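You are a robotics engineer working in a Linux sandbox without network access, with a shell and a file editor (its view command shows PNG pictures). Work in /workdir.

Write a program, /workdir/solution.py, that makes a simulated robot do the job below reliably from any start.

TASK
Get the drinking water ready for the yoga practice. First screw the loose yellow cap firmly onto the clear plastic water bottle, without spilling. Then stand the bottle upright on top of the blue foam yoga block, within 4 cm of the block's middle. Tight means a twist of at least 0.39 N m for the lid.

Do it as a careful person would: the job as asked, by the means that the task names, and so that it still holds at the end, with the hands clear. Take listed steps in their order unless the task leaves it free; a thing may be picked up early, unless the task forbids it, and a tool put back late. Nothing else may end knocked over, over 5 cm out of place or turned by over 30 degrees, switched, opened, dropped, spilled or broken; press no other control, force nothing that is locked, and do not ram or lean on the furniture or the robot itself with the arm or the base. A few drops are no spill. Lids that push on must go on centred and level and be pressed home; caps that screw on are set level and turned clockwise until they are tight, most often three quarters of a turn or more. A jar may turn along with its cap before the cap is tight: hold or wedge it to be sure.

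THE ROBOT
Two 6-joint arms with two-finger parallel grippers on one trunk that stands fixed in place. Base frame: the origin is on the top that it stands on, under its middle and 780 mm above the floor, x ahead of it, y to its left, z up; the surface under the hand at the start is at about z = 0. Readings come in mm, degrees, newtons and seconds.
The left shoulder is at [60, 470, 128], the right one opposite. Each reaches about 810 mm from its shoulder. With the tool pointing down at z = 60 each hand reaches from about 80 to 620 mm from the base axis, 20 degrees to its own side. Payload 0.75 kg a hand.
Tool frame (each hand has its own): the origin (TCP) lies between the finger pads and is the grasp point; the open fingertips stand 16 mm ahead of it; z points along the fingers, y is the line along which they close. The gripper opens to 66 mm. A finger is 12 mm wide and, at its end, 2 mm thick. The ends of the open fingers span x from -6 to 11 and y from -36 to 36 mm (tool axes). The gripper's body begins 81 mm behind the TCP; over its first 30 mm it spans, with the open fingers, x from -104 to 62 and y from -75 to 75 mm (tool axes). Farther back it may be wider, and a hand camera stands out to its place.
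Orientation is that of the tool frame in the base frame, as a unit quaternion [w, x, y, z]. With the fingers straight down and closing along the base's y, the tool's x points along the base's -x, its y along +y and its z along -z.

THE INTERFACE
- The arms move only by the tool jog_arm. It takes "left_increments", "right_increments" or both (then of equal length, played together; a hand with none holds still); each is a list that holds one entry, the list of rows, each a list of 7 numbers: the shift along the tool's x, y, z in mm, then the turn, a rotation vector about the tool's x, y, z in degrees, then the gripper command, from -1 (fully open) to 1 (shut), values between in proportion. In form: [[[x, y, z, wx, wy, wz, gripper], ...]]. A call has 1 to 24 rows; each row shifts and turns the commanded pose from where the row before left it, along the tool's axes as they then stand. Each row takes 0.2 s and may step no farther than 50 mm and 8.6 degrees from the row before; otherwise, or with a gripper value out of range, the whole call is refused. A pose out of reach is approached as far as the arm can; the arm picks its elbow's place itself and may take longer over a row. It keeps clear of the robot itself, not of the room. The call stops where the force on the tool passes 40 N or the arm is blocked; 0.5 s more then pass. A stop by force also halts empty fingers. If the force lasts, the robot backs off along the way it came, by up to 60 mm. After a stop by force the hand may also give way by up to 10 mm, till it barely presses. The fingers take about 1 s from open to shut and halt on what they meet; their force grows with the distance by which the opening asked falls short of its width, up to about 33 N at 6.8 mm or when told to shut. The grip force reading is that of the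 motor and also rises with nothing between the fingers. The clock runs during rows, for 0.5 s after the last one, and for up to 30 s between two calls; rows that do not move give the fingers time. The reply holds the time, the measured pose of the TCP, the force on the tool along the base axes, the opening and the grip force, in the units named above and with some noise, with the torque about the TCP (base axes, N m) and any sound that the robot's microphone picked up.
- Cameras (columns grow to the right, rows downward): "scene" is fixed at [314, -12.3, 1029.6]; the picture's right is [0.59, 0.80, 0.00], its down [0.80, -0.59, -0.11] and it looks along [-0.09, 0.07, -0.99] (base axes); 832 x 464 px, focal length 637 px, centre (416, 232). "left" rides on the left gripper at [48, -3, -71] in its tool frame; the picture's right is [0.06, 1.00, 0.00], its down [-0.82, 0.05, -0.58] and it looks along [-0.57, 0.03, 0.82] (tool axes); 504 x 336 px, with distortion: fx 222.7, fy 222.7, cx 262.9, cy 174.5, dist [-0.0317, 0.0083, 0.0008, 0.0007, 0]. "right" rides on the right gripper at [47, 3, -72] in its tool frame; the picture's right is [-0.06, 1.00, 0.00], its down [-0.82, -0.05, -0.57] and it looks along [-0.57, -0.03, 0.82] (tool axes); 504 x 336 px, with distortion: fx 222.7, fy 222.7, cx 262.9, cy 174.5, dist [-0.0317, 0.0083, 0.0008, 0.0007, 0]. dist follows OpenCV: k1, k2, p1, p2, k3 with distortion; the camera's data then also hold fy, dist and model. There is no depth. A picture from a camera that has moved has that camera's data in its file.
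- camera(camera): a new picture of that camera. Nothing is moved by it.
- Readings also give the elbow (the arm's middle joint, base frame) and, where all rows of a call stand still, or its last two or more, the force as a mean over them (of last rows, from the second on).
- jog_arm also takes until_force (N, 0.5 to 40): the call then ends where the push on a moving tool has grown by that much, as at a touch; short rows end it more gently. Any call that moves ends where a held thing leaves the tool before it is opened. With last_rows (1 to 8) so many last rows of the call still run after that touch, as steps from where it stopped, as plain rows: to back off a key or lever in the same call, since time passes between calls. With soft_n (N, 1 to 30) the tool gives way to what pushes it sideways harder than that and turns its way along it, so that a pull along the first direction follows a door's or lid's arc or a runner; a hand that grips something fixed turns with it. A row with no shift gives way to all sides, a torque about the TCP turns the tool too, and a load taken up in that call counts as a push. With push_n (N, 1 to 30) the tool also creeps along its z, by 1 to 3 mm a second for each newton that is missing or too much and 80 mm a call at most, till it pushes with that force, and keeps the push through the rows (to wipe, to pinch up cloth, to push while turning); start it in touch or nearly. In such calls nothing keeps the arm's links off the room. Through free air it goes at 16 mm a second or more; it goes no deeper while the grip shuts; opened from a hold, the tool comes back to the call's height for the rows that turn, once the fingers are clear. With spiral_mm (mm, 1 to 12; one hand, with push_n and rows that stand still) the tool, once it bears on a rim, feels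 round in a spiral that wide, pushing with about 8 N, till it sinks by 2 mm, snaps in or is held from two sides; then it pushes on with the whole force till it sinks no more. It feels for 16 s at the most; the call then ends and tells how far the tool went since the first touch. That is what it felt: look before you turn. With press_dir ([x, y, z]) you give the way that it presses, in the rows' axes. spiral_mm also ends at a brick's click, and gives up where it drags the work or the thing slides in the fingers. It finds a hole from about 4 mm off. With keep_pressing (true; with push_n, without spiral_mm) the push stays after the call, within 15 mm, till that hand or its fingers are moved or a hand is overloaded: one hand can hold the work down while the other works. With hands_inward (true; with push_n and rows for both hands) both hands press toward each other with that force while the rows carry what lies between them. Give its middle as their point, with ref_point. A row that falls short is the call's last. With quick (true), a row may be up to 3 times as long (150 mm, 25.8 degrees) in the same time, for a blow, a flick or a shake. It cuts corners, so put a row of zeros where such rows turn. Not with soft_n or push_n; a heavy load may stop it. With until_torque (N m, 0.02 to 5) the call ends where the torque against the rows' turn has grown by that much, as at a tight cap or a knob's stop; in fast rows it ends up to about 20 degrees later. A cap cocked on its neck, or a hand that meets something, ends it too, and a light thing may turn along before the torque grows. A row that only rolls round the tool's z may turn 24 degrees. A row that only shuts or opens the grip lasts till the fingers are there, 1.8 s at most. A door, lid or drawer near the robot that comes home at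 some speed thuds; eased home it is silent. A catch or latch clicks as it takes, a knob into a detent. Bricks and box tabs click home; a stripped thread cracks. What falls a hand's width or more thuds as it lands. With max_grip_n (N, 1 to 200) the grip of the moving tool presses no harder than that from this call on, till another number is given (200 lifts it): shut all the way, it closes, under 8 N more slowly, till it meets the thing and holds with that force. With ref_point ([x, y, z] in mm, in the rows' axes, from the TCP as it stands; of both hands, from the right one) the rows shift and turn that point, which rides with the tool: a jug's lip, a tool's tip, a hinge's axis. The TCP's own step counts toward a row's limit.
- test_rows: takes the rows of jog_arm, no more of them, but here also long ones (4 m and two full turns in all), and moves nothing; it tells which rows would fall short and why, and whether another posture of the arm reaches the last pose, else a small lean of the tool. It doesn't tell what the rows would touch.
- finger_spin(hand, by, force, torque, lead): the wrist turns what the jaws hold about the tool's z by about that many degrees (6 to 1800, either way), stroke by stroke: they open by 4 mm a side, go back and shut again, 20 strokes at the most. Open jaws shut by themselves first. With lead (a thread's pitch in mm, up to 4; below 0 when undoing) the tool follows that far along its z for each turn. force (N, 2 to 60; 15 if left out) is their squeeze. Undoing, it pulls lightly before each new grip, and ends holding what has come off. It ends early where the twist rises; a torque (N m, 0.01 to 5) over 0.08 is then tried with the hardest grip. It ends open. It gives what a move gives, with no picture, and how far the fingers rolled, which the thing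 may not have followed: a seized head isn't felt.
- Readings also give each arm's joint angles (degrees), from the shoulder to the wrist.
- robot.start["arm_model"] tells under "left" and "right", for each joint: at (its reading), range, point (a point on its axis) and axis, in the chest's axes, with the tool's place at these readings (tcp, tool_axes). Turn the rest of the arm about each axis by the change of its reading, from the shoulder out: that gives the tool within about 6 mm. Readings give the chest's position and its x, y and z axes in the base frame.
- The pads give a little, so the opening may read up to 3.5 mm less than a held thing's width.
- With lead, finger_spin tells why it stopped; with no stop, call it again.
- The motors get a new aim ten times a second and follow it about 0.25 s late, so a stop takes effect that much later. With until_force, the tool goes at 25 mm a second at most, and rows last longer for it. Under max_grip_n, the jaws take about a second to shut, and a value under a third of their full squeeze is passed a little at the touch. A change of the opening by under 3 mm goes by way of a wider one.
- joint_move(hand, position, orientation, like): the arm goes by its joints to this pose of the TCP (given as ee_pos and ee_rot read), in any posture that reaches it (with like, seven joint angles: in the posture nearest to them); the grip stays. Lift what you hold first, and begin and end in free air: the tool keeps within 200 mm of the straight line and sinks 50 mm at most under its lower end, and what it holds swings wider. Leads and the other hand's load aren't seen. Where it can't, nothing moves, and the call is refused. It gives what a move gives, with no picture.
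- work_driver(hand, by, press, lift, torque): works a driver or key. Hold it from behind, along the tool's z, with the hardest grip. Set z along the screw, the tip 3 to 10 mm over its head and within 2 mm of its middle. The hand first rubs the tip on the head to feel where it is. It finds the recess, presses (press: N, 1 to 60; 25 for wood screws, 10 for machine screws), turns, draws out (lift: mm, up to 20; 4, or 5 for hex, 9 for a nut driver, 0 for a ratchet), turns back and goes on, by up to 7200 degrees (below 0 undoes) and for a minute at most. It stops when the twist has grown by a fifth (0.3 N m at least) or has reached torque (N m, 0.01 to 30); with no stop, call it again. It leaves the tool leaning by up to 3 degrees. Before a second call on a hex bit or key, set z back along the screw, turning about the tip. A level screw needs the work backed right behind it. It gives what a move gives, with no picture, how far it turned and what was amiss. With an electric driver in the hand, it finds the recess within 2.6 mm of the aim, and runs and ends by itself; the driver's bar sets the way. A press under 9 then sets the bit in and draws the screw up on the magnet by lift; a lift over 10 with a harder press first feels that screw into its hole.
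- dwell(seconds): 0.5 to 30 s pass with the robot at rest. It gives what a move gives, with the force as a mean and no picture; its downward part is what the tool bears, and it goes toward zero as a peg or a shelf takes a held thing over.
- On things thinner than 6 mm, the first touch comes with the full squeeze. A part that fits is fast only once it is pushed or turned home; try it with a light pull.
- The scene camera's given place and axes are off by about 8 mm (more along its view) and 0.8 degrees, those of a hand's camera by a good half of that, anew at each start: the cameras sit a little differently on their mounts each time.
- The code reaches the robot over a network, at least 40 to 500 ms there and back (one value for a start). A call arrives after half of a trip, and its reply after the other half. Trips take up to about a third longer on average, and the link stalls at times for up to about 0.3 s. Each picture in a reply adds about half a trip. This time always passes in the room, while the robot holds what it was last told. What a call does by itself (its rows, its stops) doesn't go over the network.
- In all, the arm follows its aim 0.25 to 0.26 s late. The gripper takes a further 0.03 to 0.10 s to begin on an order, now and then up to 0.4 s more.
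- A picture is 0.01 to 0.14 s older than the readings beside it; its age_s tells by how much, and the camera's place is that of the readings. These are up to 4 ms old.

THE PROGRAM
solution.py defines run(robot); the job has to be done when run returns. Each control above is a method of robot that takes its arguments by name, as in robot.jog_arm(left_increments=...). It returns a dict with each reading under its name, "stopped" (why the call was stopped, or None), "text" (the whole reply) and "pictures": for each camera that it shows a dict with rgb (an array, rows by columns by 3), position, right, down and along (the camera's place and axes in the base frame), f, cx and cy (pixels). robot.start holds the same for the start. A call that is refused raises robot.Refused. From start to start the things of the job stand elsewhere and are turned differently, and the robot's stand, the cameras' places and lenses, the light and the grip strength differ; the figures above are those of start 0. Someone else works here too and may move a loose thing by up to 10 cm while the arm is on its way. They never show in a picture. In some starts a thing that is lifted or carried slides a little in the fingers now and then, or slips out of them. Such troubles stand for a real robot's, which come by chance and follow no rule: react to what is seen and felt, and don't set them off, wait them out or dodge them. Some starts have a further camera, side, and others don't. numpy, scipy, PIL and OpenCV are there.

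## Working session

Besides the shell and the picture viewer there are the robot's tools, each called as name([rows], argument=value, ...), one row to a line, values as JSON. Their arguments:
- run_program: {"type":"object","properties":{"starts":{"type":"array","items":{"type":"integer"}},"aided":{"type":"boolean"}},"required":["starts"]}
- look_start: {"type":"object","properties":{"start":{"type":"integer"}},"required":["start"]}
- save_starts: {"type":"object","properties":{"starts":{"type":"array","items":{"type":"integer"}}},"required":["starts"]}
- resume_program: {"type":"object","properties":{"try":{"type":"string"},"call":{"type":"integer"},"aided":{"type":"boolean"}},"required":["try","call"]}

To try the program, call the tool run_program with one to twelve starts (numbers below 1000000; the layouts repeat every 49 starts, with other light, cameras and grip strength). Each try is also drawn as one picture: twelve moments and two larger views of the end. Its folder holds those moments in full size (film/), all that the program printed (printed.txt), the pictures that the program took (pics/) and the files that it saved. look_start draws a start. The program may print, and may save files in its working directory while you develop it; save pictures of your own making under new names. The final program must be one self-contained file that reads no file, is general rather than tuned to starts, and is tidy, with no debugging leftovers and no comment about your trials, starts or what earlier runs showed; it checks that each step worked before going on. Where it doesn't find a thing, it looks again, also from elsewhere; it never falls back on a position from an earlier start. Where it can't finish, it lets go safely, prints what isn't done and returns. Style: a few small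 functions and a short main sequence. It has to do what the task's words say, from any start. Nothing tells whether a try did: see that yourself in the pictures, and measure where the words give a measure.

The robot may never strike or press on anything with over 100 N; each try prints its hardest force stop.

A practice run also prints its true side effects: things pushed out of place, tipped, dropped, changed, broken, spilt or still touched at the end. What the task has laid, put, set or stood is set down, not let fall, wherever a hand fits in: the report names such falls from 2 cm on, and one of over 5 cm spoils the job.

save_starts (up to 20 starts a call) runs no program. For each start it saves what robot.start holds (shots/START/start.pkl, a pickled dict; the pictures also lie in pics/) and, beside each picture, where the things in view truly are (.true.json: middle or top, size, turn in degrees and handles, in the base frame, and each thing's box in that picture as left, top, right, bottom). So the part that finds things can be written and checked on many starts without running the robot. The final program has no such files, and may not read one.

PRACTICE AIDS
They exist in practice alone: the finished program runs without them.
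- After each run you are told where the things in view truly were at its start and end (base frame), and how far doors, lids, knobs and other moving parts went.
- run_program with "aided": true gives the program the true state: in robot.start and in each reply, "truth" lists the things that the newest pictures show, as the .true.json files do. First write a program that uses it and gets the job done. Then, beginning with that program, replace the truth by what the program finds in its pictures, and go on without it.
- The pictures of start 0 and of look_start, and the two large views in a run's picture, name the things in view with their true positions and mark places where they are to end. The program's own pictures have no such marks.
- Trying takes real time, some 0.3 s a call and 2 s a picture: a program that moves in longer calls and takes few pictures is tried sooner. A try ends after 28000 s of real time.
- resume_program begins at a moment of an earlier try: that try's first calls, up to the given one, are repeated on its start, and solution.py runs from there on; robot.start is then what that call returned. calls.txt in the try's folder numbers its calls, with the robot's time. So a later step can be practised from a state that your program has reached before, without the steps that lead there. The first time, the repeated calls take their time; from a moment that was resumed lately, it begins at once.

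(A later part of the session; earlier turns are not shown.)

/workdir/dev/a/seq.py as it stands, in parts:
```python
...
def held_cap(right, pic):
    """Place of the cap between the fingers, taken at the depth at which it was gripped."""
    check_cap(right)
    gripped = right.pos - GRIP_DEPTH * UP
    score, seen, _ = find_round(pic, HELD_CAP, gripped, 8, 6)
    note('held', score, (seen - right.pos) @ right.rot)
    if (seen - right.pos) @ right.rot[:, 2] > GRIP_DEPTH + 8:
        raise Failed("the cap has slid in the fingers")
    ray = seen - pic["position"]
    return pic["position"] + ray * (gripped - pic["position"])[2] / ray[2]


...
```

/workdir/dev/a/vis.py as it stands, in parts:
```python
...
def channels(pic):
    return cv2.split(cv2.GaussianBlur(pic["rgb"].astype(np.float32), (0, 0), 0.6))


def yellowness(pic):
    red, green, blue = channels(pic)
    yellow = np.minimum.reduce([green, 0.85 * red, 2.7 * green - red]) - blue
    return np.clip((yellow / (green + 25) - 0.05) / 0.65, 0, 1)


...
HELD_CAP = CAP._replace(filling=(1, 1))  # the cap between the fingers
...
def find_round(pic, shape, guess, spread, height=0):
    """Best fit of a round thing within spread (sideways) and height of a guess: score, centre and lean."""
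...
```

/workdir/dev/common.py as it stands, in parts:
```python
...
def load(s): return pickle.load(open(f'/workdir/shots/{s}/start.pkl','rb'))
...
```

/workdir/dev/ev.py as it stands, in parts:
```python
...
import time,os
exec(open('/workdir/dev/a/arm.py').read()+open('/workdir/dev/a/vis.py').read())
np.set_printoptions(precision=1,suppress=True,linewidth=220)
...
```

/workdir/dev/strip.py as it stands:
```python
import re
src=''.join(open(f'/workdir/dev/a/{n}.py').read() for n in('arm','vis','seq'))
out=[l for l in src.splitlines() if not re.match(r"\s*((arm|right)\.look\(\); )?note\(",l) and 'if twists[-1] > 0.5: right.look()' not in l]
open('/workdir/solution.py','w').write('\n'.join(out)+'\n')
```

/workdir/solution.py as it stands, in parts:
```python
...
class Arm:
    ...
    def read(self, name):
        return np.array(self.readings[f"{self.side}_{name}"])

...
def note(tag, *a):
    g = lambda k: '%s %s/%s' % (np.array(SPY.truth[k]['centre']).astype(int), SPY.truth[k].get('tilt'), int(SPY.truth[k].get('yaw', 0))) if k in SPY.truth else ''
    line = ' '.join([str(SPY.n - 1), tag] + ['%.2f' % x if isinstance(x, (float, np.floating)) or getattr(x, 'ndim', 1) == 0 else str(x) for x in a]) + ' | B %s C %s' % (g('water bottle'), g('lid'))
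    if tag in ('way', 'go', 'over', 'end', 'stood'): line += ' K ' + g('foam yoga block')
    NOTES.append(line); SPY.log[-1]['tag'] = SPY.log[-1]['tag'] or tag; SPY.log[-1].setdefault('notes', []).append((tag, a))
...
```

```bash
cd /workdir/dev; python3 summ.py 048 | cut -c1-170; for s in 977287 857427; do echo == $s; grep -n "FAILED\|capgrip\| laid\| seated\| slide\| neck \| lean \| pair" ../runs/048_start$s/notes.txt | grep -v " ring\| head" | cut -d'|' -f1 | cut -d: -f2- | cut -c1-100 | head -48; done
```

```text
048_start25467 twist 0.62@269 free -0.01 n8 | ring 0.88 head 0.94 cap 0.59 neck 0.90 ht 0.60 views 6,5 held 5 slides 4 end [-1. 19.] 321 
048_start61280 twist 0.62@266 free 0.06 n6 | ring 0.83 head 0.92 cap 0.72 neck 0.87 ht 0.50 views 7,6 held 5 slides 5 end [9. 4.] 369 
048_start88757 twist 0.62@266 free -0.03 n7 | ring 0.82 head 0.92 cap 0.69 neck 0.85 ht 0.50 views 6,5 held 3 slides 4 end [2. 3.] 341 
048_start227034 twist 0.55@278 free 0.10 n9 | ring 0.88 head 0.85 cap 0.62 neck 0.98 ht 0.49 views 7,5 held 2 slides 4 SLIP[(181, 'r')] end [9. 1.] 355 
048_start356769 twist 0.65@263 free 0.07 n6 | ring 0.85 head 0.88 cap 0.70 neck 0.89 ht 0.56 views 6,8 held 2 slides 4 end [15. -5.] 383 
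048_start402788 twist 0.61@266 free 0.00 n6 | ring 0.88 head 0.88 cap 0.73 neck 0.79 ht 0.62 views 6,5 held 4 slides 4 SLIP[(129, 'r'), (219, 'l')] end [-13. -10.] 299 
048_start621961 twist 0.69@263 free 0.06 n6 | ring 0.93 head 0.89 cap 0.75 neck 0.98 ht 0.69 views 6,5 held 4 slides 4 end [ 2. 17.] 306 
048_start651395 twist 0.61@260 free 0.02 n6 | ring 0.87 head 0.89 cap 0.80 neck 0.90 ht 0.76 views 6,5 held 2 slides 5 end [-1.  7.] 312 
048_start763196 twist 0.61@266 free 0.04 n6 | ring 0.89 head 0.80 cap 0.78 neck 0.99 ht 0.82 views 5,6 held 2 slides 5 end [ 9. -2.] 273 
048_start857427 twist 0.58@273 free 0.01 n9 | ring 0.81 head 0.82 cap 0.41 neck 0.71 ht 0.62 views 18,9 held 3 slides 8 SLIP[(80, 'l')] end [  7. -21.] 578 [(82, 'stopped
048_start924424 twist 0.52@273 free 0.05 n9 | ring 0.82 head 0.85 cap 0.57 neck 0.86 ht 0.54 views 6,5 held 5 slides 4 end [ 1. -6.] 335 
048_start977287 twist 0.63@277 free 0.03 n9 | ring 0.81 head 0.77 cap 0.59 neck 0.95 ht 0.49 views 10,8 held 5 slides 11 end [6. 0.] 486 [(183, 'the cap does not go onto 
== 977287
12 lean [ 4.5 -2.3  0. ] 
26 capgrip [ 286.9 -206.2   40.2] 30.10 
35 laid [ 292.4 -361.7   17.3] 
135 lean [ 6.6 -1.5  0. ] 
149 capgrip [ 295.  -363.1   40.3] 29.80 
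156 neck 0.98 [ 317.7 -132.3  201. ] [ 298.5 -136.   280.4] 
161 pair 0.95 [ 4.9  0.2 10.2] [  2.3   6.8 -53.9] 
163 pair 0.96 [ 4.8  0.3 10.2] [  1.7   4.7 -44.9] 
169 pair 0.94 [ 4.9  0.3 10.3] [ -0.7   2.1 -18.6] 
169 slide 5 [ 3.1 -0.1] 0.00 [ 6.9 12.  10.4] 
171 pair 0.92 [ 4.7  0.7 10.3] [ -0.9   2.5 -18.9] 
171 slide 5 [ 3.4 -0.5] 0.30 [2.2 6.9 6.7] 
173 pair 0.84 [ 5.1 -0.  10.4] [  1.5   1.9 -18.5] 
173 slide 5 [ 1.1 -0.1] 0.10 [-0.7  2.8 11.3] 
175 pair 0.36 [ 5.1  0.1 10.4] [ -8.6   1.3 -16.9] 
175 slide 5 [-1.9 -0.7] -2.90 [ 0.1  3.5 14.2] 
177 pair 0.36 [ 4.7 -0.1 10.3] [ -8.9   1.5 -17.1] 
177 slide 5 [-2.4 -0.6] -2.80 [-10.3 -10.9   1.8] 
179 pair 0.34 [ 4.9 -0.2 10.3] [-11.5   5.3 -17.3] 
179 slide 5 [-4.2 -0. ] -2.60 [-11.3 -10.4   7.8] 
181 pair 0.35 [ 5.   0.3 10.4] [ 39.5  -2.5 -10.6] 
181 slide 5 [-6.5 -0.2] -2.50 [-12.9 -11.6   9.2] 
183 seated [ 320.5 -131.8  223.6] 29.80 5 -3.60 [-8.6 -8.7 13.9] 
183 FAILED the cap does not go onto the neck 
193 laid [ 292.4 -363.5   18. ] 
241 lean [ 6.1 -1.3  0. ] 
256 capgrip [ 295.8 -362.9   39.7] 30.30 
264 neck 0.95 [ 317.8 -132.   201. ] [ 303.4 -129.1  281.7] 
268 pair 0.92 [ 4.3  0.5 10.2] [  2.6   6.6 -53.5] 
271 pair 0.95 [ 4.9  0.3 10.3] [  0.    4.3 -45.9] 
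278 pair 0.96 [ 4.2  0.2 10.2] [ -3.    2.2 -19. ] 
278 slide 5 [ 5.5 -0.6] 0.00 [ 6.6 11.6  9.8] 
280 pair 0.98 [ 4.5  0.7 10.3] [ -2.8   2.9 -19.1] 
280 slide 5 [ 5.4 -1.3] 0.20 [-3.   0.4  4. ] 
282 pair 0.83 [ 4.6  0.3 10.4] [  0.8   1.6 -18.2] 
282 slide 5 [ 1.9 -0.2] -0.30 [-0.9  2.7 10.1] 
284 pair 0.37 [ 4.6  0.3 10.4] [-12.    3.3 -16.7] 
284 slide 5 [-1.  -0.5] -3.60 [-2.9  1.2 10.1] 
286 seated [ 314.8 -134.5  221.5] 30.30 5 -5.80 [-7.6 -7.6  6.8] 
== 857427
16 lean [ 6.8 -1.1  0. ] 
31 capgrip [ 287.7 -145.9   40.2] 29.80 
40 laid [ 291.9 -364.1   18.4] 
82 FAILED stopped in row 2 (left hand): the held thing left the tool; the commanded pose is now the 
179 lean [8.8 1.2 0. ] 
193 capgrip [ 288.5 -363.7   39.8] 30.50 
202 neck 0.77 [ 335.8 -123.   201. ] [ 301.3 -128.4  281.3] 
206 pair 0.81 [ 5.1  0.4 10.8] [ 10.3   7.  -54.6] 
208 pair 0.87 [ 5.4 -0.2 10.6] [  4.8   3.5 -44.6] 
214 pair 0.87 [ 5.6 -0.2 10.8] [ -0.1   2.9 -18.6] 
214 slide 5 [ 3.5 -0.7] 0.00 [ 6.5 12.9 11.8] 
216 pair 0.84 [ 5.5 -0.1 10.8] [  0.5   3.  -18.6] 
216 slide 5 [ 3.  -0.9] 0.10 [ 2.2  4.9 10.3] 
218 pair 0.36 [ 5.7 -0.  10.9] [ -7.3   2.3 -16.5] 
218 slide 5 [-1.5 -0.9] -3.60 [1.7 4.4 9.5] 
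220 seated [ 333.3 -127.3  224.5] 30.50 5 -5.00 [-1.3 -0.1 15.9] 
223 FAILED the cap does not take the thread 
234 laid [ 292.7 -363.2   22.1] 
288 lean [9.2 0.8 0. ] 
302 capgrip [ 297.3 -365.    39.1] 31.30 
309 neck 0.71 [ 334.7 -123.3  201. ] [ 299.4 -130.6  283.8] 
312 FAILED the cap has slid in the fingers 
315 FAILED stopped in row 12 (right hand): the held thing left the tool; the commanded pose is now t
368 lean [8.9 0.6 0. ] 
383 capgrip [ 304.6 -336.3   39.4] 30.70 
392 neck 0.77 [ 335.2 -123.3  201. ] [ 299.8 -127.4  280.5] 
395 pair 0.83 [ 3.1 -0.2 10.2] [  6.2   3.8 -54.7] 
397 pair 0.89 [ 3.3 -0.2 10.3] [  5.2   6.4 -46. ] 
403 pair 0.85 [ 2.8 -0.2 10.2] [  0.3   2.9 -18.5] 
403 slide 5 [ 2.9 -0.5] 0.00 [ 6.2 12.8 10.3] 
405 pair 0.93 [ 2.9 -0.4 10.2] [  1.5   3.1 -18.3] 
405 slide 5 [ 1.8 -0.8] 0.00 [0.  5.2 7. ] 
407 pair 0.35 [ 3.  -0.1 10.3] [ -9.    3.  -17.1] 
407 slide 5 [-2.1 -1.4] -3.10 [-0.2  2.7  7. ] 
409 pair 0.34 [ 3.1 -0.3 10.3] [ -8.3   2.8 -17.3] 
409 slide 5 [-3.6 -1.2] -2.90 [-6.8 -7.2  6.3] 
411 pair 0.32 [ 2.8 -0.3 10.3] [ -7.3   2.3 -17.2] 
411 slide 5 [-6.3 -0.9] -2.90 [-8.  -7.7 12.4] 
413 seated [ 339.5 -125.6  222.7] 30.30 5 -6.30 [-3.4 -1.2 21.9] 
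```

```bash
cd /workdir; ls runs/048_start25467/film | tail -4; python3 - <<'E'
from PIL import Image
im=Image.open('/workdir/runs/048_start25467/film.png'); im.crop((0,600,1280,1000)).resize((960,300)).save('/workdir/dev/m.png')
E
```

```text
08_187s.png
09_238s.png
10_283s.png
11_313s.png
```

View /workdir/dev/m.png

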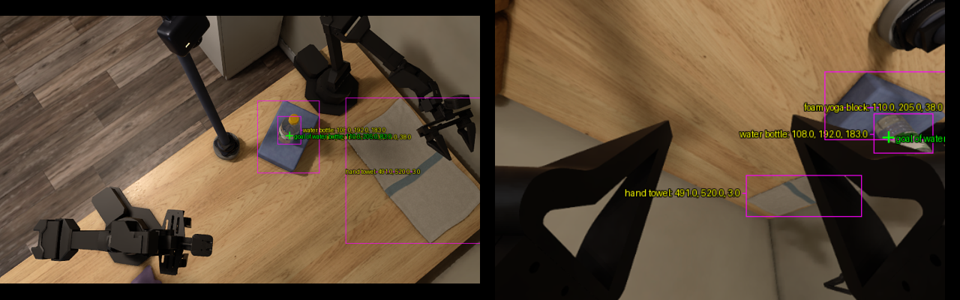

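```bash
cd /workdir/dev; cat > t41.py <<'E'
import glob,pickle,numpy as np
np.set_printoptions(precision=1,suppress=True,linewidth=220)
allr=[]
for path in sorted([r for i in '031,034,036,037,038,039,040,041,044,045,046,047,048'.split(',') for r in glob.glob(f'/workdir/runs/{i}_*')]):
    L=pickle.load(open(path+'/log.pkl','rb')); N=[(t,a) for e in L for t,a in e.get('notes',[]) if t in('slide','seated','turn','FAILED')]
    sl=[]
    for i,(t,a) in enumerate(N):
        if t=='slide': sl.append((round(float(a[1][0]),1),round(float(a[2]),1)))
        if t=='seated':
            nxt=N[i+1] if i+1<len(N) else None
            res='ok'
            for t2,a2 in N[i+1:]:
                if t2=='FAILED': res=a2[0][:30] if 'cap does' in a2[0] or 'left the f' in a2[0] else 'ok'; break
                if t2=='slide': break
            allr.append((path[14:],sl,round(float(a[3]),1),res)); sl=[]
pickle.dump(allr,open('t41.pkl','wb'))
print(len(allr),'fails',sum(r[3]!='ok' for r in allr))
for r in allr:
    if any(-3.5<=d<-1.5 for _,d in r[1]) or r[3]!='ok':
        k=next((i for i,(_,d) in enumerate(r[1]) if d<-1.5),0); print(r[0],' '.join('%g/%g'%x for x in r[1][k:]),'|',r[2],r[3])
print(np.percentile([r[2] for r in allr],[0,5,25,50,75,95,100]))
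E
python3 t41.py | cut -c1-150
```

```text
146 fails 4
031_start26 1.1/-3.3 -1.5/-5.4 | -6.2 ok
031_start30 -1.5/-2.9 -2.1/-3.4 -2.5/-3.6 | -4.6 ok
034_start33 -2.9/-2.3 -3.4/-3.5 -6/-3.6 | -5.6 ok
036_start30514 -3/-2.5 -4.6/-4.4 | -5.6 ok
036_start376051 -1.8/-3 -2.7/-2.9 -5/-2.7 -6.8/-2.5 | -4.6 ok
036_start488340 -3.1/-2.4 -4.9/-3.7 | -5.4 ok
036_start833920 -2.8/-3.2 -3.3/-3.5 -6.6/-3.7 | -5.7 ok
036_start967227 -0.9/-1.8 -2.4/-4.2 | -5.5 ok
037_start389953 -3.8/-2.4 -4.1/-4.4 | -5.6 ok
037_start680599 -2.6/-1.9 -3.5/-3.2 -3.7/-3.4 -6.1/-3.4 | -5.1 ok
037_start910731 -2.7/-3.4 -3/-3.8 | -5.4 ok
038_start107027 -1.8/-3.1 -4.1/-5.1 | -6.1 ok
038_start13851 -2.5/-2.5 -3.7/-3.4 -5.3/-3.7 | -4.7 ok
038_start408454 -2.1/-3 -4.4/-4.8 | -6.8 ok
039_start726925 -3.1/-1.8 -3.9/-2.8 -6.5/-5.2 | -5.8 ok
039_start816844 -0.8/-2 -3.2/-4 | -6.0 ok
039_start900233 -1.4/-2.2 -3.1/-4.2 | -5.8 ok
040_start25546 -3.3/-3.4 -3.5/-3.8 | -4.0 ok
040_start68728 -2.6/-2.7 -4.3/-4 | -6.0 ok
041_start306872 -1.3/-2.2 -2.5/-4.5 | -6.1 ok
041_start58726 -1.3/-2.1 -1.7/-4.2 | -6.2 ok
041_start746368 -3.1/-2.7 -3.7/-4.5 | -6.1 ok
044_start229149 11.9/0 13.4/0 13.4/0.1 12.3/0.1 12.1/-0.1 11.2/-0.1 6.5/0 6.9/0.2 5.6/0.1 5.3/0.4 6.4/0.4 5.2/0.7 | -4.4 the cap does not get tight
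044_start229149 -2.5/-2.6 -3.4/-4.1 | -6.6 ok
044_start261250 -1.8/-3.1 -2.9/-3.5 -4.2/-3.4 -7.2/-3.1 | -5.2 ok
044_start376051 -1.8/-2.2 -2.8/-3.4 -4.6/-3.3 -7.4/-3.4 | -5.8 ok
044_start466544 -0.3/-3.2 -1.5/-3.5 -3.6/-3.5 -6.4/-3.4 | -5.5 ok
044_start913834 -2.8/-3.1 -3.9/-2.9 -6.1/-2.9 | -4.1 ok
045_start376051 6.9/0 6.2/0.2 4.7/0.4 3.4/0.5 1.3/1 -0.8/0.2 -4/-0.1 -5.9/-0.5 -9.3/-0.3 | -1.4 the cap does not go onto the n
045_start869906 0.1/-1.7 -2/-6.1 | -5.5 ok
046_start123 -1.7/-2.4 -1.4/-3.4 -2.3/-3.6 | -6.0 ok
046_start229149 -2.5/-2 -4/-3.6 | -6.4 ok
046_start25 -1.8/-3 -3.8/-3.8 | -6.4 ok
046_start376051 -2.9/-2.8 -4.5/-2.7 -6.7/-2.4 | -4.2 ok
046_start74 0/-1.7 -2.4/-3.8 | -6.8 ok
047_start132284 -1.1/-1.9 -3.3/-3.8 | -6.0 ok
047_start175885 0.3/-2.5 -2.4/-3.9 | -6.2 ok
047_start199930 -2.3/-2.9 -3.4/-3.1 -4.1/-3.4 -5.9/-3.4 -8.3/-3.3 | -5.1 ok
047_start868704 -1/-3.4 -2.6/-5.1 | -6.3 ok
047_start891280 0.2/-2.2 -1.1/-4.5 | -5.7 ok
048_start227034 -0.6/-3.3 -2.1/-4.2 | -6.0 ok
048_start402788 -1.3/-3.2 -1.7/-4.1 | -5.2 ok
048_start61280 -1.4/-2.7 -2.8/-4.1 | -5.9 ok
048_start651395 -3.4/-3.4 -4/-3.7 | -6.1 ok
048_start857427 -1.5/-3.6 | -5.0 the cap does not take the thre
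048_start857427 -2.1/-3.1 -3.6/-2.9 -6.3/-2.9 | -6.3 ok
048_start924424 -1.9/-2.5 -3.7/-3.9 | -6.2 ok
048_start977287 -1.9/-2.9 -2.4/-2.8 -4.2/-2.6 -6.5/-2.5 | -3.6 the cap does not go onto the n
[-6.8 -6.4 -6.1 -5.8 -5.4 -4.5 -1.4]
```

```bash
cd /workdir/dev; cp -r a a_old7; python3 strip.py; cd ..; python3 -m py_compile solution.py && echo compiled; awk 'length>120{print FILENAME": "FNR}' solution.py; grep -n "note(\|pickle\|open(\|truth\|SPY" solution.py; wc -l solution.py; python3 - <<'E'
import ast
t=ast.parse(open('/workdir/solution.py').read())
names={n.id for n in ast.walk(t) if isinstance(n,ast.Name) and isinstance(n.ctx,ast.Load)}|{n.attr for n in ast.walk(t) if isinstance(n,ast.Attribute)}
for f in ast.walk(t):
    if isinstance(f,ast.FunctionDef):
        if f.name not in names and f.name not in('run','__init__'): print('unused fn',f.name)
        st={n.id for n in ast.walk(f) if isinstance(n,ast.Name) and isinstance(n.ctx,ast.Store)}; ld={n.id for n in ast.walk(f) if isinstance(n,ast.Name) and isinstance(n.ctx,ast.Load)}
        if st-ld-{'_'}: print('unused var',f.name,st-ld-{'_'})
        a={x.arg for x in f.args.args}-ld-{'self'}
        if a: print('unused arg',f.name,a)
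for n in t.body:
    if isinstance(n,ast.Assign):
        for x in ast.walk(n.targets[0]):
            if isinstance(x,ast.Name) and x.id not in names: print('unused const',x.id)
E
```

```text
compiled
790 solution.py
unused var greyness {'green'}
unused var held_cap {'score'}
```

```bash
cd /workdir/dev; python3 - <<'E'
s=open('a/seq.py').read()
s=s.replace('''    score, seen, _ = find_round(pic, HELD_CAP, gripped, 8, 6)
    note('held', score, (seen - right.pos) @ right.rot)
''','''    seen = find_round(pic, HELD_CAP, gripped, 8, 6)[1]
    note('held', 1, (seen - right.pos) @ right.rot)
''')
open('a/seq.py','w').write(s)
s=open('a/vis.py').read()
s=s.replace('''    red, green, blue = channels(pic)
    return np.where((red > 45)''','''    red, _, blue = channels(pic)
    return np.where((red > 45)''')
open('a/vis.py','w').write(s)
E
python3 strip.py; cd ..; python3 -m py_compile solution.py && echo compiled; cp solution.py dev/final2.py; md5sum solution.py; grep -n "def held_cap" -A12 solution.py; grep -n "def lay_cap_aside" -A17 solution.py
```

```text
compiled
77ca5c066a0b9fbb680b6cd535a5bb07  solution.py
577:def held_cap(right, pic):
578-    """Place of the cap between the fingers, taken at the depth at which it was gripped."""
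579-    check_cap(right)
580-    gripped = right.pos - GRIP_DEPTH * UP
581-    seen = find_round(pic, HELD_CAP, gripped, 8, 6)[1]
582-    if (seen - right.pos) @ right.rot[:, 2] > GRIP_DEPTH + 8:
583-        raise Failed("the cap has slid in the fingers")
584-    ray = seen - pic["position"]
585-    return pic["position"] + ray * (gripped - pic["position"])[2] / ray[2]
586-
587-
588-def cap_and_ring(right, ring):
589-    """Places of the held cap and of the ring under it; where the cap hides the ring, the ring's last place."""
561:def lay_cap_aside(right):
562-    """Lays the held cap on the table, out of the left hand's way, and works it off a finger that it clings to."""
563-    axes = down(right, CAP_REST, right.roll)
564-    for z in (right.pos[2], 40):
565-        right.move(np.r_[CAP_REST, z], axes, within=10, pace=15)
566-    right.descend(np.r_[CAP_REST, 30], axes)
567-    touch_down(right)
568-    right.shift(9 * UP)
569-    for _ in range(5):
570-        right.grip(46)
571-        right.grip(OPEN)
572-        cap = find_round(right.look(), HELD_CAP, np.r_[right.pos[:2], CAP.z], 25)[1]
573-        if abs((cap - right.pos) @ right.rot[:, 1]) < 13:
574-            return
575-
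576-
577-def held_cap(right, pic):
578-    """Place of the cap between the fingers, taken at the depth at which it was gripped."""
```

run_program(starts=[800961,68245,579783,40,41,42,43,44,45,46,47,48])

```text
start 800961: the program ran to its end; ended at 315 s after 304 calls; force stops 0; side effects: none; picture: runs/049_start800961/film.png
truly, at the start (base frame, mm): water bottle middle [282.0, -18.0, 107.0], turned 74.0 degrees; foam yoga block middle [334.0, 179.0, 38.0], turned -112.0 degrees; lid middle [280.0, -150.0, 7.0], turned -90.0 degrees
truly, at the end (base frame, mm): water bottle middle [349.0, 183.0, 183.0], turned 75.0 degrees; foam yoga block middle [334.0, 179.0, 38.0], turned -112.0 degrees; lid middle [349.0, 183.0, 286.0], turned -66.0 degrees; hand towel middle [541.0, 570.0, 3.0]
The cap is screwed on with 0.61 N m.
The bottle stands 17 mm from the block's middle.

start 68245: the program ran to its end; ended at 344 s after 343 calls; force stops 0; side effects: none; picture: runs/049_start68245/film.png
truly, at the start (base frame, mm): water bottle middle [477.0, -52.0, 107.0], turned -173.0 degrees; foam yoga block middle [199.0, 251.0, 38.0], turned -12.0 degrees; lid middle [280.0, -200.0, 7.0], turned -90.0 degrees
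truly, at the end (base frame, mm): water bottle middle [199.0, 237.0, 183.0], turned 135.0 degrees; foam yoga block middle [199.0, 251.0, 38.0], turned -12.0 degrees; lid middle [199.0, 237.0, 286.0], turned -120.0 degrees; hand towel middle [541.0, 520.0, 3.0]
The cap is screwed on with 0.60 N m.
The bottle stands 18 mm from the block's middle.

start 579783: the program ran to its end; ended at 357 s after 304 calls; force stops 0; side effects: none; picture: runs/049_start579783/film.png
truly, at the start (base frame, mm): water bottle middle [353.0, -55.0, 107.0], turned 96.0 degrees; foam yoga block middle [255.0, 156.0, 38.0], turned 50.0 degrees; lid middle [280.0, -200.0, 7.0], turned -90.0 degrees
truly, at the end (base frame, mm): water bottle middle [267.0, 145.0, 183.0], turned 77.0 degrees; foam yoga block middle [255.0, 156.0, 38.0], turned 50.0 degrees; lid middle [267.0, 145.0, 286.0], turned -97.0 degrees; hand towel middle [541.0, 520.0, 3.0]
The cap is screwed on with 0.66 N m.
The bottle stands 11 mm from the block's middle.

start 40: the program ran to its end; ended at 387 s after 325 calls; force stops 0; side effects: none; picture: runs/049_start40/film.png
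truly, at the start (base frame, mm): water bottle middle [373.0, -10.0, 107.0], turned 4.0 degrees; foam yoga block middle [292.0, 303.0, 38.0], turned -154.0 degrees; lid middle [230.0, -150.0, 7.0], turned -90.0 degrees
truly, at the end (base frame, mm): water bottle middle [295.0, 302.0, 183.0], turned -14.0 degrees; foam yoga block middle [292.0, 303.0, 38.0], turned -154.0 degrees; lid middle [295.0, 302.0, 286.0], turned -100.0 degrees; hand towel middle [491.0, 570.0, 3.0]
The cap is screwed on with 0.52 N m.
The bottle stands 8 mm from the block's middle.

start 41: the program ran to its end; ended at 356 s after 343 calls; force stops 0; side effects: none; picture: runs/049_start41/film.png
truly, at the start (base frame, mm): water bottle middle [267.0, -72.0, 107.0], turned 96.0 degrees; foam yoga block middle [273.0, 223.0, 38.0], turned 109.0 degrees; lid middle [280.0, -150.0, 7.0], turned -90.0 degrees; hand towel middle [541.0, 570.0, 3.0]
truly, at the end (base frame, mm): water bottle middle [287.0, 211.0, 183.0], turned 87.0 degrees; foam yoga block middle [273.0, 223.0, 38.0], turned 109.0 degrees; lid middle [287.0, 211.0, 286.0], turned -91.0 degrees; hand towel middle [541.0, 570.0, 3.0]
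The cap is screwed on with 0.62 N m.
The bottle stands 17 mm from the block's middle.

start 42: the program ran to its end; ended at 337 s after 348 calls; force stops 0; side effects: none; picture: runs/049_start42/film.png
truly, at the start (base frame, mm): water bottle middle [312.0, -35.0, 107.0], turned -40.0 degrees; foam yoga block middle [221.0, 170.0, 38.0], turned -121.0 degrees; lid middle [280.0, -200.0, 7.0], turned -90.0 degrees
truly, at the end (base frame, mm): water bottle middle [227.0, 172.0, 183.0], turned -70.0 degrees; foam yoga block middle [221.0, 170.0, 38.0], turned -121.0 degrees; lid middle [227.0, 172.0, 286.0], turned -105.0 degrees; hand towel middle [541.0, 520.0, 3.0]
The cap is screwed on with 0.57 N m.
The bottle stands 3 mm from the block's middle.

start 43: the program ran to its end; ended at 477 s after 360 calls; force stops 0; side effects: none; picture: runs/049_start43/film.png
truly, at the start (base frame, mm): water bottle middle [257.0, -137.0, 107.0], turned -80.0 degrees; foam yoga block middle [442.0, 87.0, 38.0], turned 125.0 degrees; lid middle [280.0, -250.0, 7.0], turned -90.0 degrees; hand towel middle [541.0, 470.0, 3.0]
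truly, at the end (base frame, mm): water bottle middle [442.0, 85.0, 183.0], turned -51.0 degrees; foam yoga block middle [442.0, 87.0, 38.0], turned 125.0 degrees; hand towel middle [541.0, 470.0, 3.0]; lid middle [442.0, 85.0, 286.0], turned -44.0 degrees
The cap is screwed on with 0.66 N m.
The bottle stands 3 mm from the block's middle.

start 44: the program ran to its end; ended at 346 s after 331 calls; force stops 0; side effects: none; picture: runs/049_start44/film.png
truly, at the start (base frame, mm): water bottle middle [424.0, 80.0, 107.0], turned 123.0 degrees; foam yoga block middle [224.0, 202.0, 38.0], turned 76.0 degrees; flaxseed eye pillow middle [276.0, -525.0, 12.0]; cork yoga block middle [470.0, -550.0, 38.0], turned -2.0 degrees
truly, at the end (base frame, mm): water bottle middle [212.0, 189.0, 183.0], turned 73.0 degrees; foam yoga block middle [224.0, 202.0, 38.0], turned 76.0 degrees; lid middle [212.0, 189.0, 286.0], turned -122.0 degrees; hand towel middle [541.0, 570.0, 3.0]; flaxseed eye pillow middle [276.0, -525.0, 12.0]
The cap is screwed on with 0.65 N m.
The bottle stands 18 mm from the block's middle.

start 45: the program ran to its end; ended at 312 s after 324 calls; force stops 0; side effects: none; picture: runs/049_start45/film.png
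truly, at the start (base frame, mm): water bottle middle [342.0, 52.0, 107.0], turned 104.0 degrees; foam yoga block middle [166.0, 162.0, 38.0], turned 113.0 degrees; lid middle [230.0, -150.0, 7.0], turned -90.0 degrees
truly, at the end (base frame, mm): water bottle middle [159.0, 148.0, 183.0], turned 50.0 degrees; foam yoga block middle [166.0, 162.0, 38.0], turned 113.0 degrees; hand towel middle [491.0, 570.0, 3.0]; lid middle [159.0, 148.0, 286.0], turned -125.0 degrees
The cap is screwed on with 0.55 N m.
The bottle stands 17 mm from the block's middle.

start 46: the program ran to its end; ended at 368 s after 380 calls; force stops 0; side effects: none; picture: runs/049_start46/film.png
truly, at the start (base frame, mm): water bottle middle [357.0, -43.0, 107.0], turned -117.0 degrees; foam yoga block middle [397.0, 225.0, 38.0], turned -155.0 degrees; lid middle [280.0, -150.0, 7.0], turned -90.0 degrees
truly, at the end (base frame, mm): water bottle middle [398.0, 227.0, 183.0], turned -98.0 degrees; foam yoga block middle [396.0, 227.0, 38.0], turned -156.0 degrees; lid middle [398.0, 227.0, 286.0], turned -53.0 degrees; hand towel middle [541.0, 570.0, 3.0]; flaxseed eye pillow middle [275.0, -525.0, 12.0]
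The cap is screwed on with 0.63 N m.
The bottle stands 7 mm from the block's middle.

start 47: the program ran to its end; ended at 343 s after 298 calls; force stops 0; side effects: none; picture: runs/049_start47/film.png
truly, at the start (base frame, mm): water bottle middle [248.0, 1.0, 107.0], turned 51.0 degrees; foam yoga block middle [328.0, 192.0, 38.0], turned 35.0 degrees; lid middle [230.0, -250.0, 7.0], turned -90.0 degrees
truly, at the end (base frame, mm): water bottle middle [322.0, 190.0, 183.0], turned 53.0 degrees; foam yoga block middle [328.0, 192.0, 38.0], turned 35.0 degrees; lid middle [322.0, 190.0, 286.0], turned -76.0 degrees; hand towel middle [491.0, 470.0, 3.0]
The cap is screwed on with 0.57 N m.
The bottle stands 6 mm from the block's middle.

start 48: the program ran to its end; ended at 448 s after 330 calls; force stops 0; side effects: none; picture: runs/049_start48/film.png
truly, at the start (base frame, mm): water bottle middle [417.0, -135.0, 107.0], turned -10.0 degrees; foam yoga block middle [207.0, 189.0, 38.0], turned 74.0 degrees; lid middle [280.0, -150.0, 7.0], turned -90.0 degrees; hand towel middle [541.0, 570.0, 3.0]
truly, at the end (base frame, mm): water bottle middle [202.0, 194.0, 183.0], turned -4.0 degrees; foam yoga block middle [207.0, 189.0, 38.0], turned 74.0 degrees; lid middle [202.0, 194.0, 286.0], turned -123.0 degrees; hand towel middle [541.0, 570.0, 3.0]
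The cap is screwed on with 0.65 N m.
The bottle stands 8 mm from the block's middle.
```

```bash
cd /workdir; python3 - <<'E'
from PIL import Image, ImageDraw
import numpy as np
S=[800961,68245,579783,40,41,42,43,44,45,46,47,48]
sheet=Image.new('RGB',(4*480,3*270))
for i,s in enumerate(S):
    im=Image.open(f'runs/049_start{s}/film.png').convert('RGB').crop((0,620,640,980)).resize((480,270))
    ImageDraw.Draw(im).text((4,4),str(s),fill=(255,255,0)); sheet.paste(im,(i%4*480,i//4*270))
sheet.save('dev/m.png')
B=[(349,183),(199,237),(267,145),(295,302),(287,211),(227,172),(442,85),(212,189),(159,148),(398,227),(322,190),(202,194)]
K=[(334,179),(199,251),(255,156),(292,303),(273,223),(221,170),(442,87),(224,202),(166,162),(396,227),(328,192),(207,189)]
print(np.linalg.norm(np.subtract(B,K),axis=1).round(1))
E
ls runs/049_start46; head -c 600 runs/049_start46/calls.txt; for s in 800961 68245 579783 40 41 42 43 44 45 46 47 48; do echo -n "$s: "; grep -ci "thud\|crack\|left the tool" runs/049_start$s/calls.txt; done
```

```text
[15.5 14.  16.3  3.2 18.4  6.3  2.  17.7 15.7  2.   6.3  7.1]
calls.txt
film
film.png
pics
printed.txt
solution.py
1 2.8 s jog_arm
2 5.9 s joint_move
3 6.0 s camera
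4 6.4 s camera
5 6.8 s camera
6 8.8 s jog_arm
7 11.2 s jog_arm
8 12.6 s jog_arm
9 13.4 s jog_arm
10 13.5 s camera
11 14.7 s jog_arm
12 15.5 s jog_arm
13 15.6 s camera
14 17.1 s jog_arm
15 17.9 s jog_arm
16 18.0 s camera
17 19.4 s jog_arm
18 21.6 s jog_arm
19 21.7 s camera
20 23.0 s jog_arm
21 24.1 s jog_arm
22 24.1 s camera
23 25.3 s jog_arm
24 26.3 s jog_arm
25 27.1 s jog_arm
26 29.3 s jog_arm
27 31.7 s jog_arm
28 33.1 s jog_arm
29 34.1 s jog_arm
30 35.1 s jog_arm
31 38.8 s jog_arm
32 40.2 s jog_arm
33 41.2 s jog_arm
34 42.2 s jog_arm
35 44.4 800961: 0
68245: 0
579783: 0
40: 0
41: 0
42: 0
43: 0
44: 0
45: 0
46: 0
47: 0
48: 0
```

View /workdir/dev/m.png

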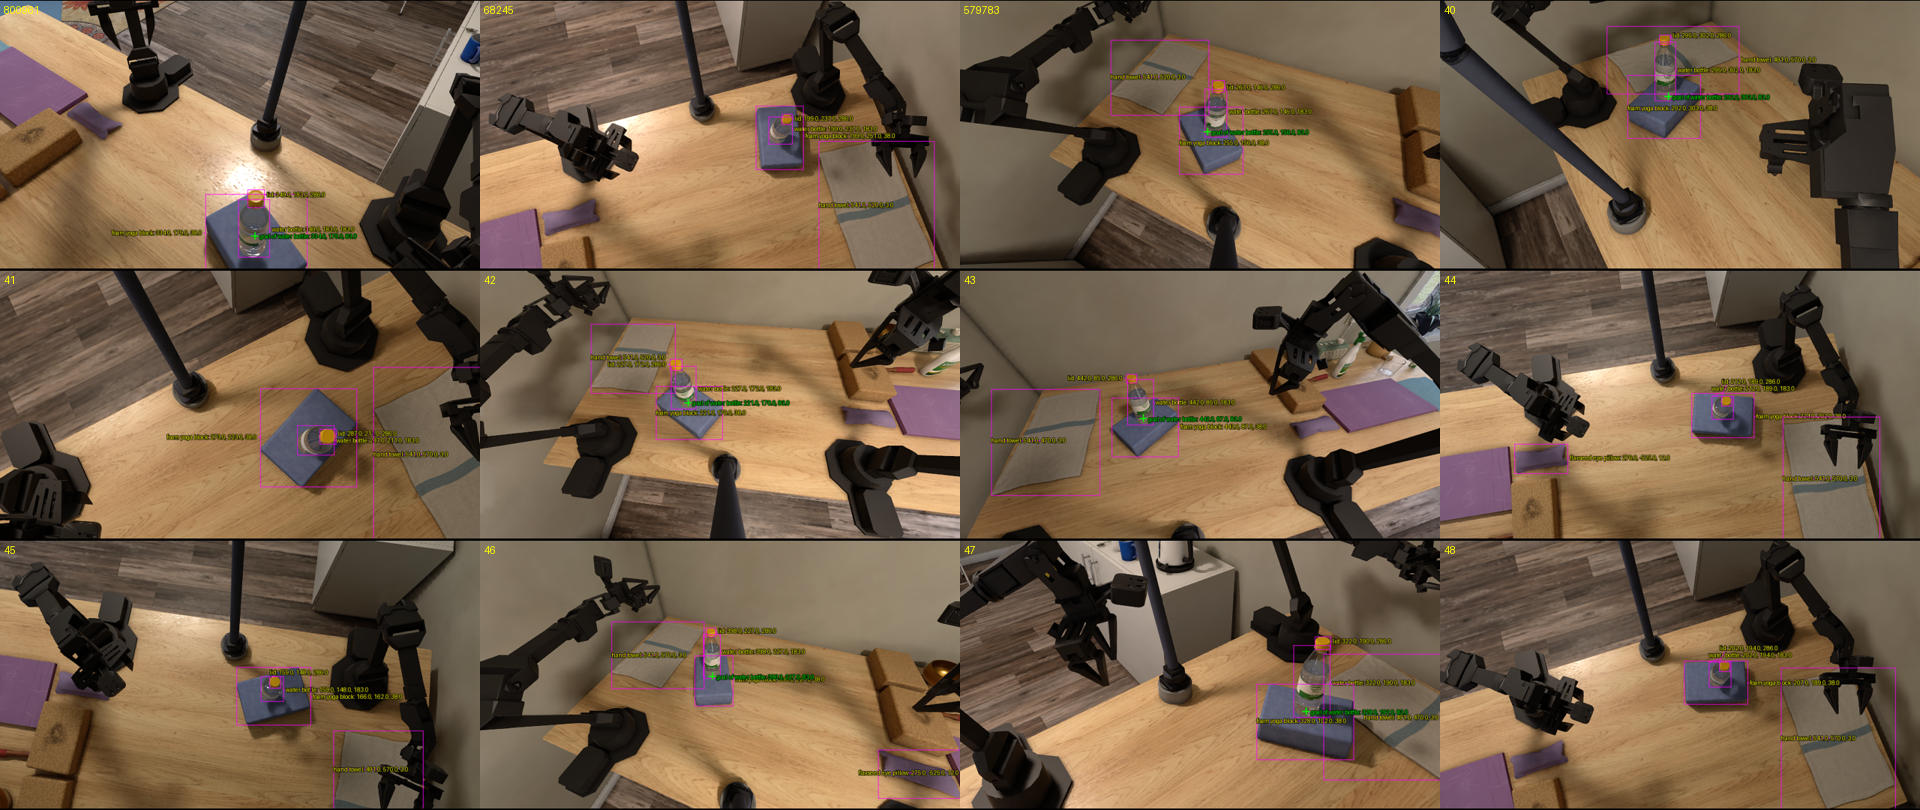

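```bash
cd /workdir; md5sum solution.py runs/049_start48/solution.py; tail -n 28 solution.py
```

```text
77ca5c066a0b9fbb680b6cd535a5bb07  solution.py
77ca5c066a0b9fbb680b6cd535a5bb07  runs/049_start48/solution.py
    for _ in range(tries):
        try:
            step(*arms)
            return True
        except (Failed, arms[0].robot.Refused) as error:
            print(f"{step.__name__}: {error}")
    return False


def attempt(step, left, right):
    """Runs a step and frees both hands; where it fails, begins it anew."""
    for _ in range(TRIES):
        done = worked(step, left, right)
        worked(free_right, right, tries=3)
        worked(free_left, left, tries=3)
        if done:
            return True
    return False


def run(robot):
    readings = dict(robot.start)
    left, right = Arm(robot, "left", readings), Arm(robot, "right", readings)
    ready = worked(lookout, right, tries=3) and worked(swing_level, left, tries=3)
    if not (ready and attempt(close_bottle, left, right)):
        print("Not done: the cap is not on tight, and the bottle is not on the block.")
    elif not attempt(stand_on_block, left, right):
        print("Not done: the closed bottle does not stand in the middle of the block.")
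```

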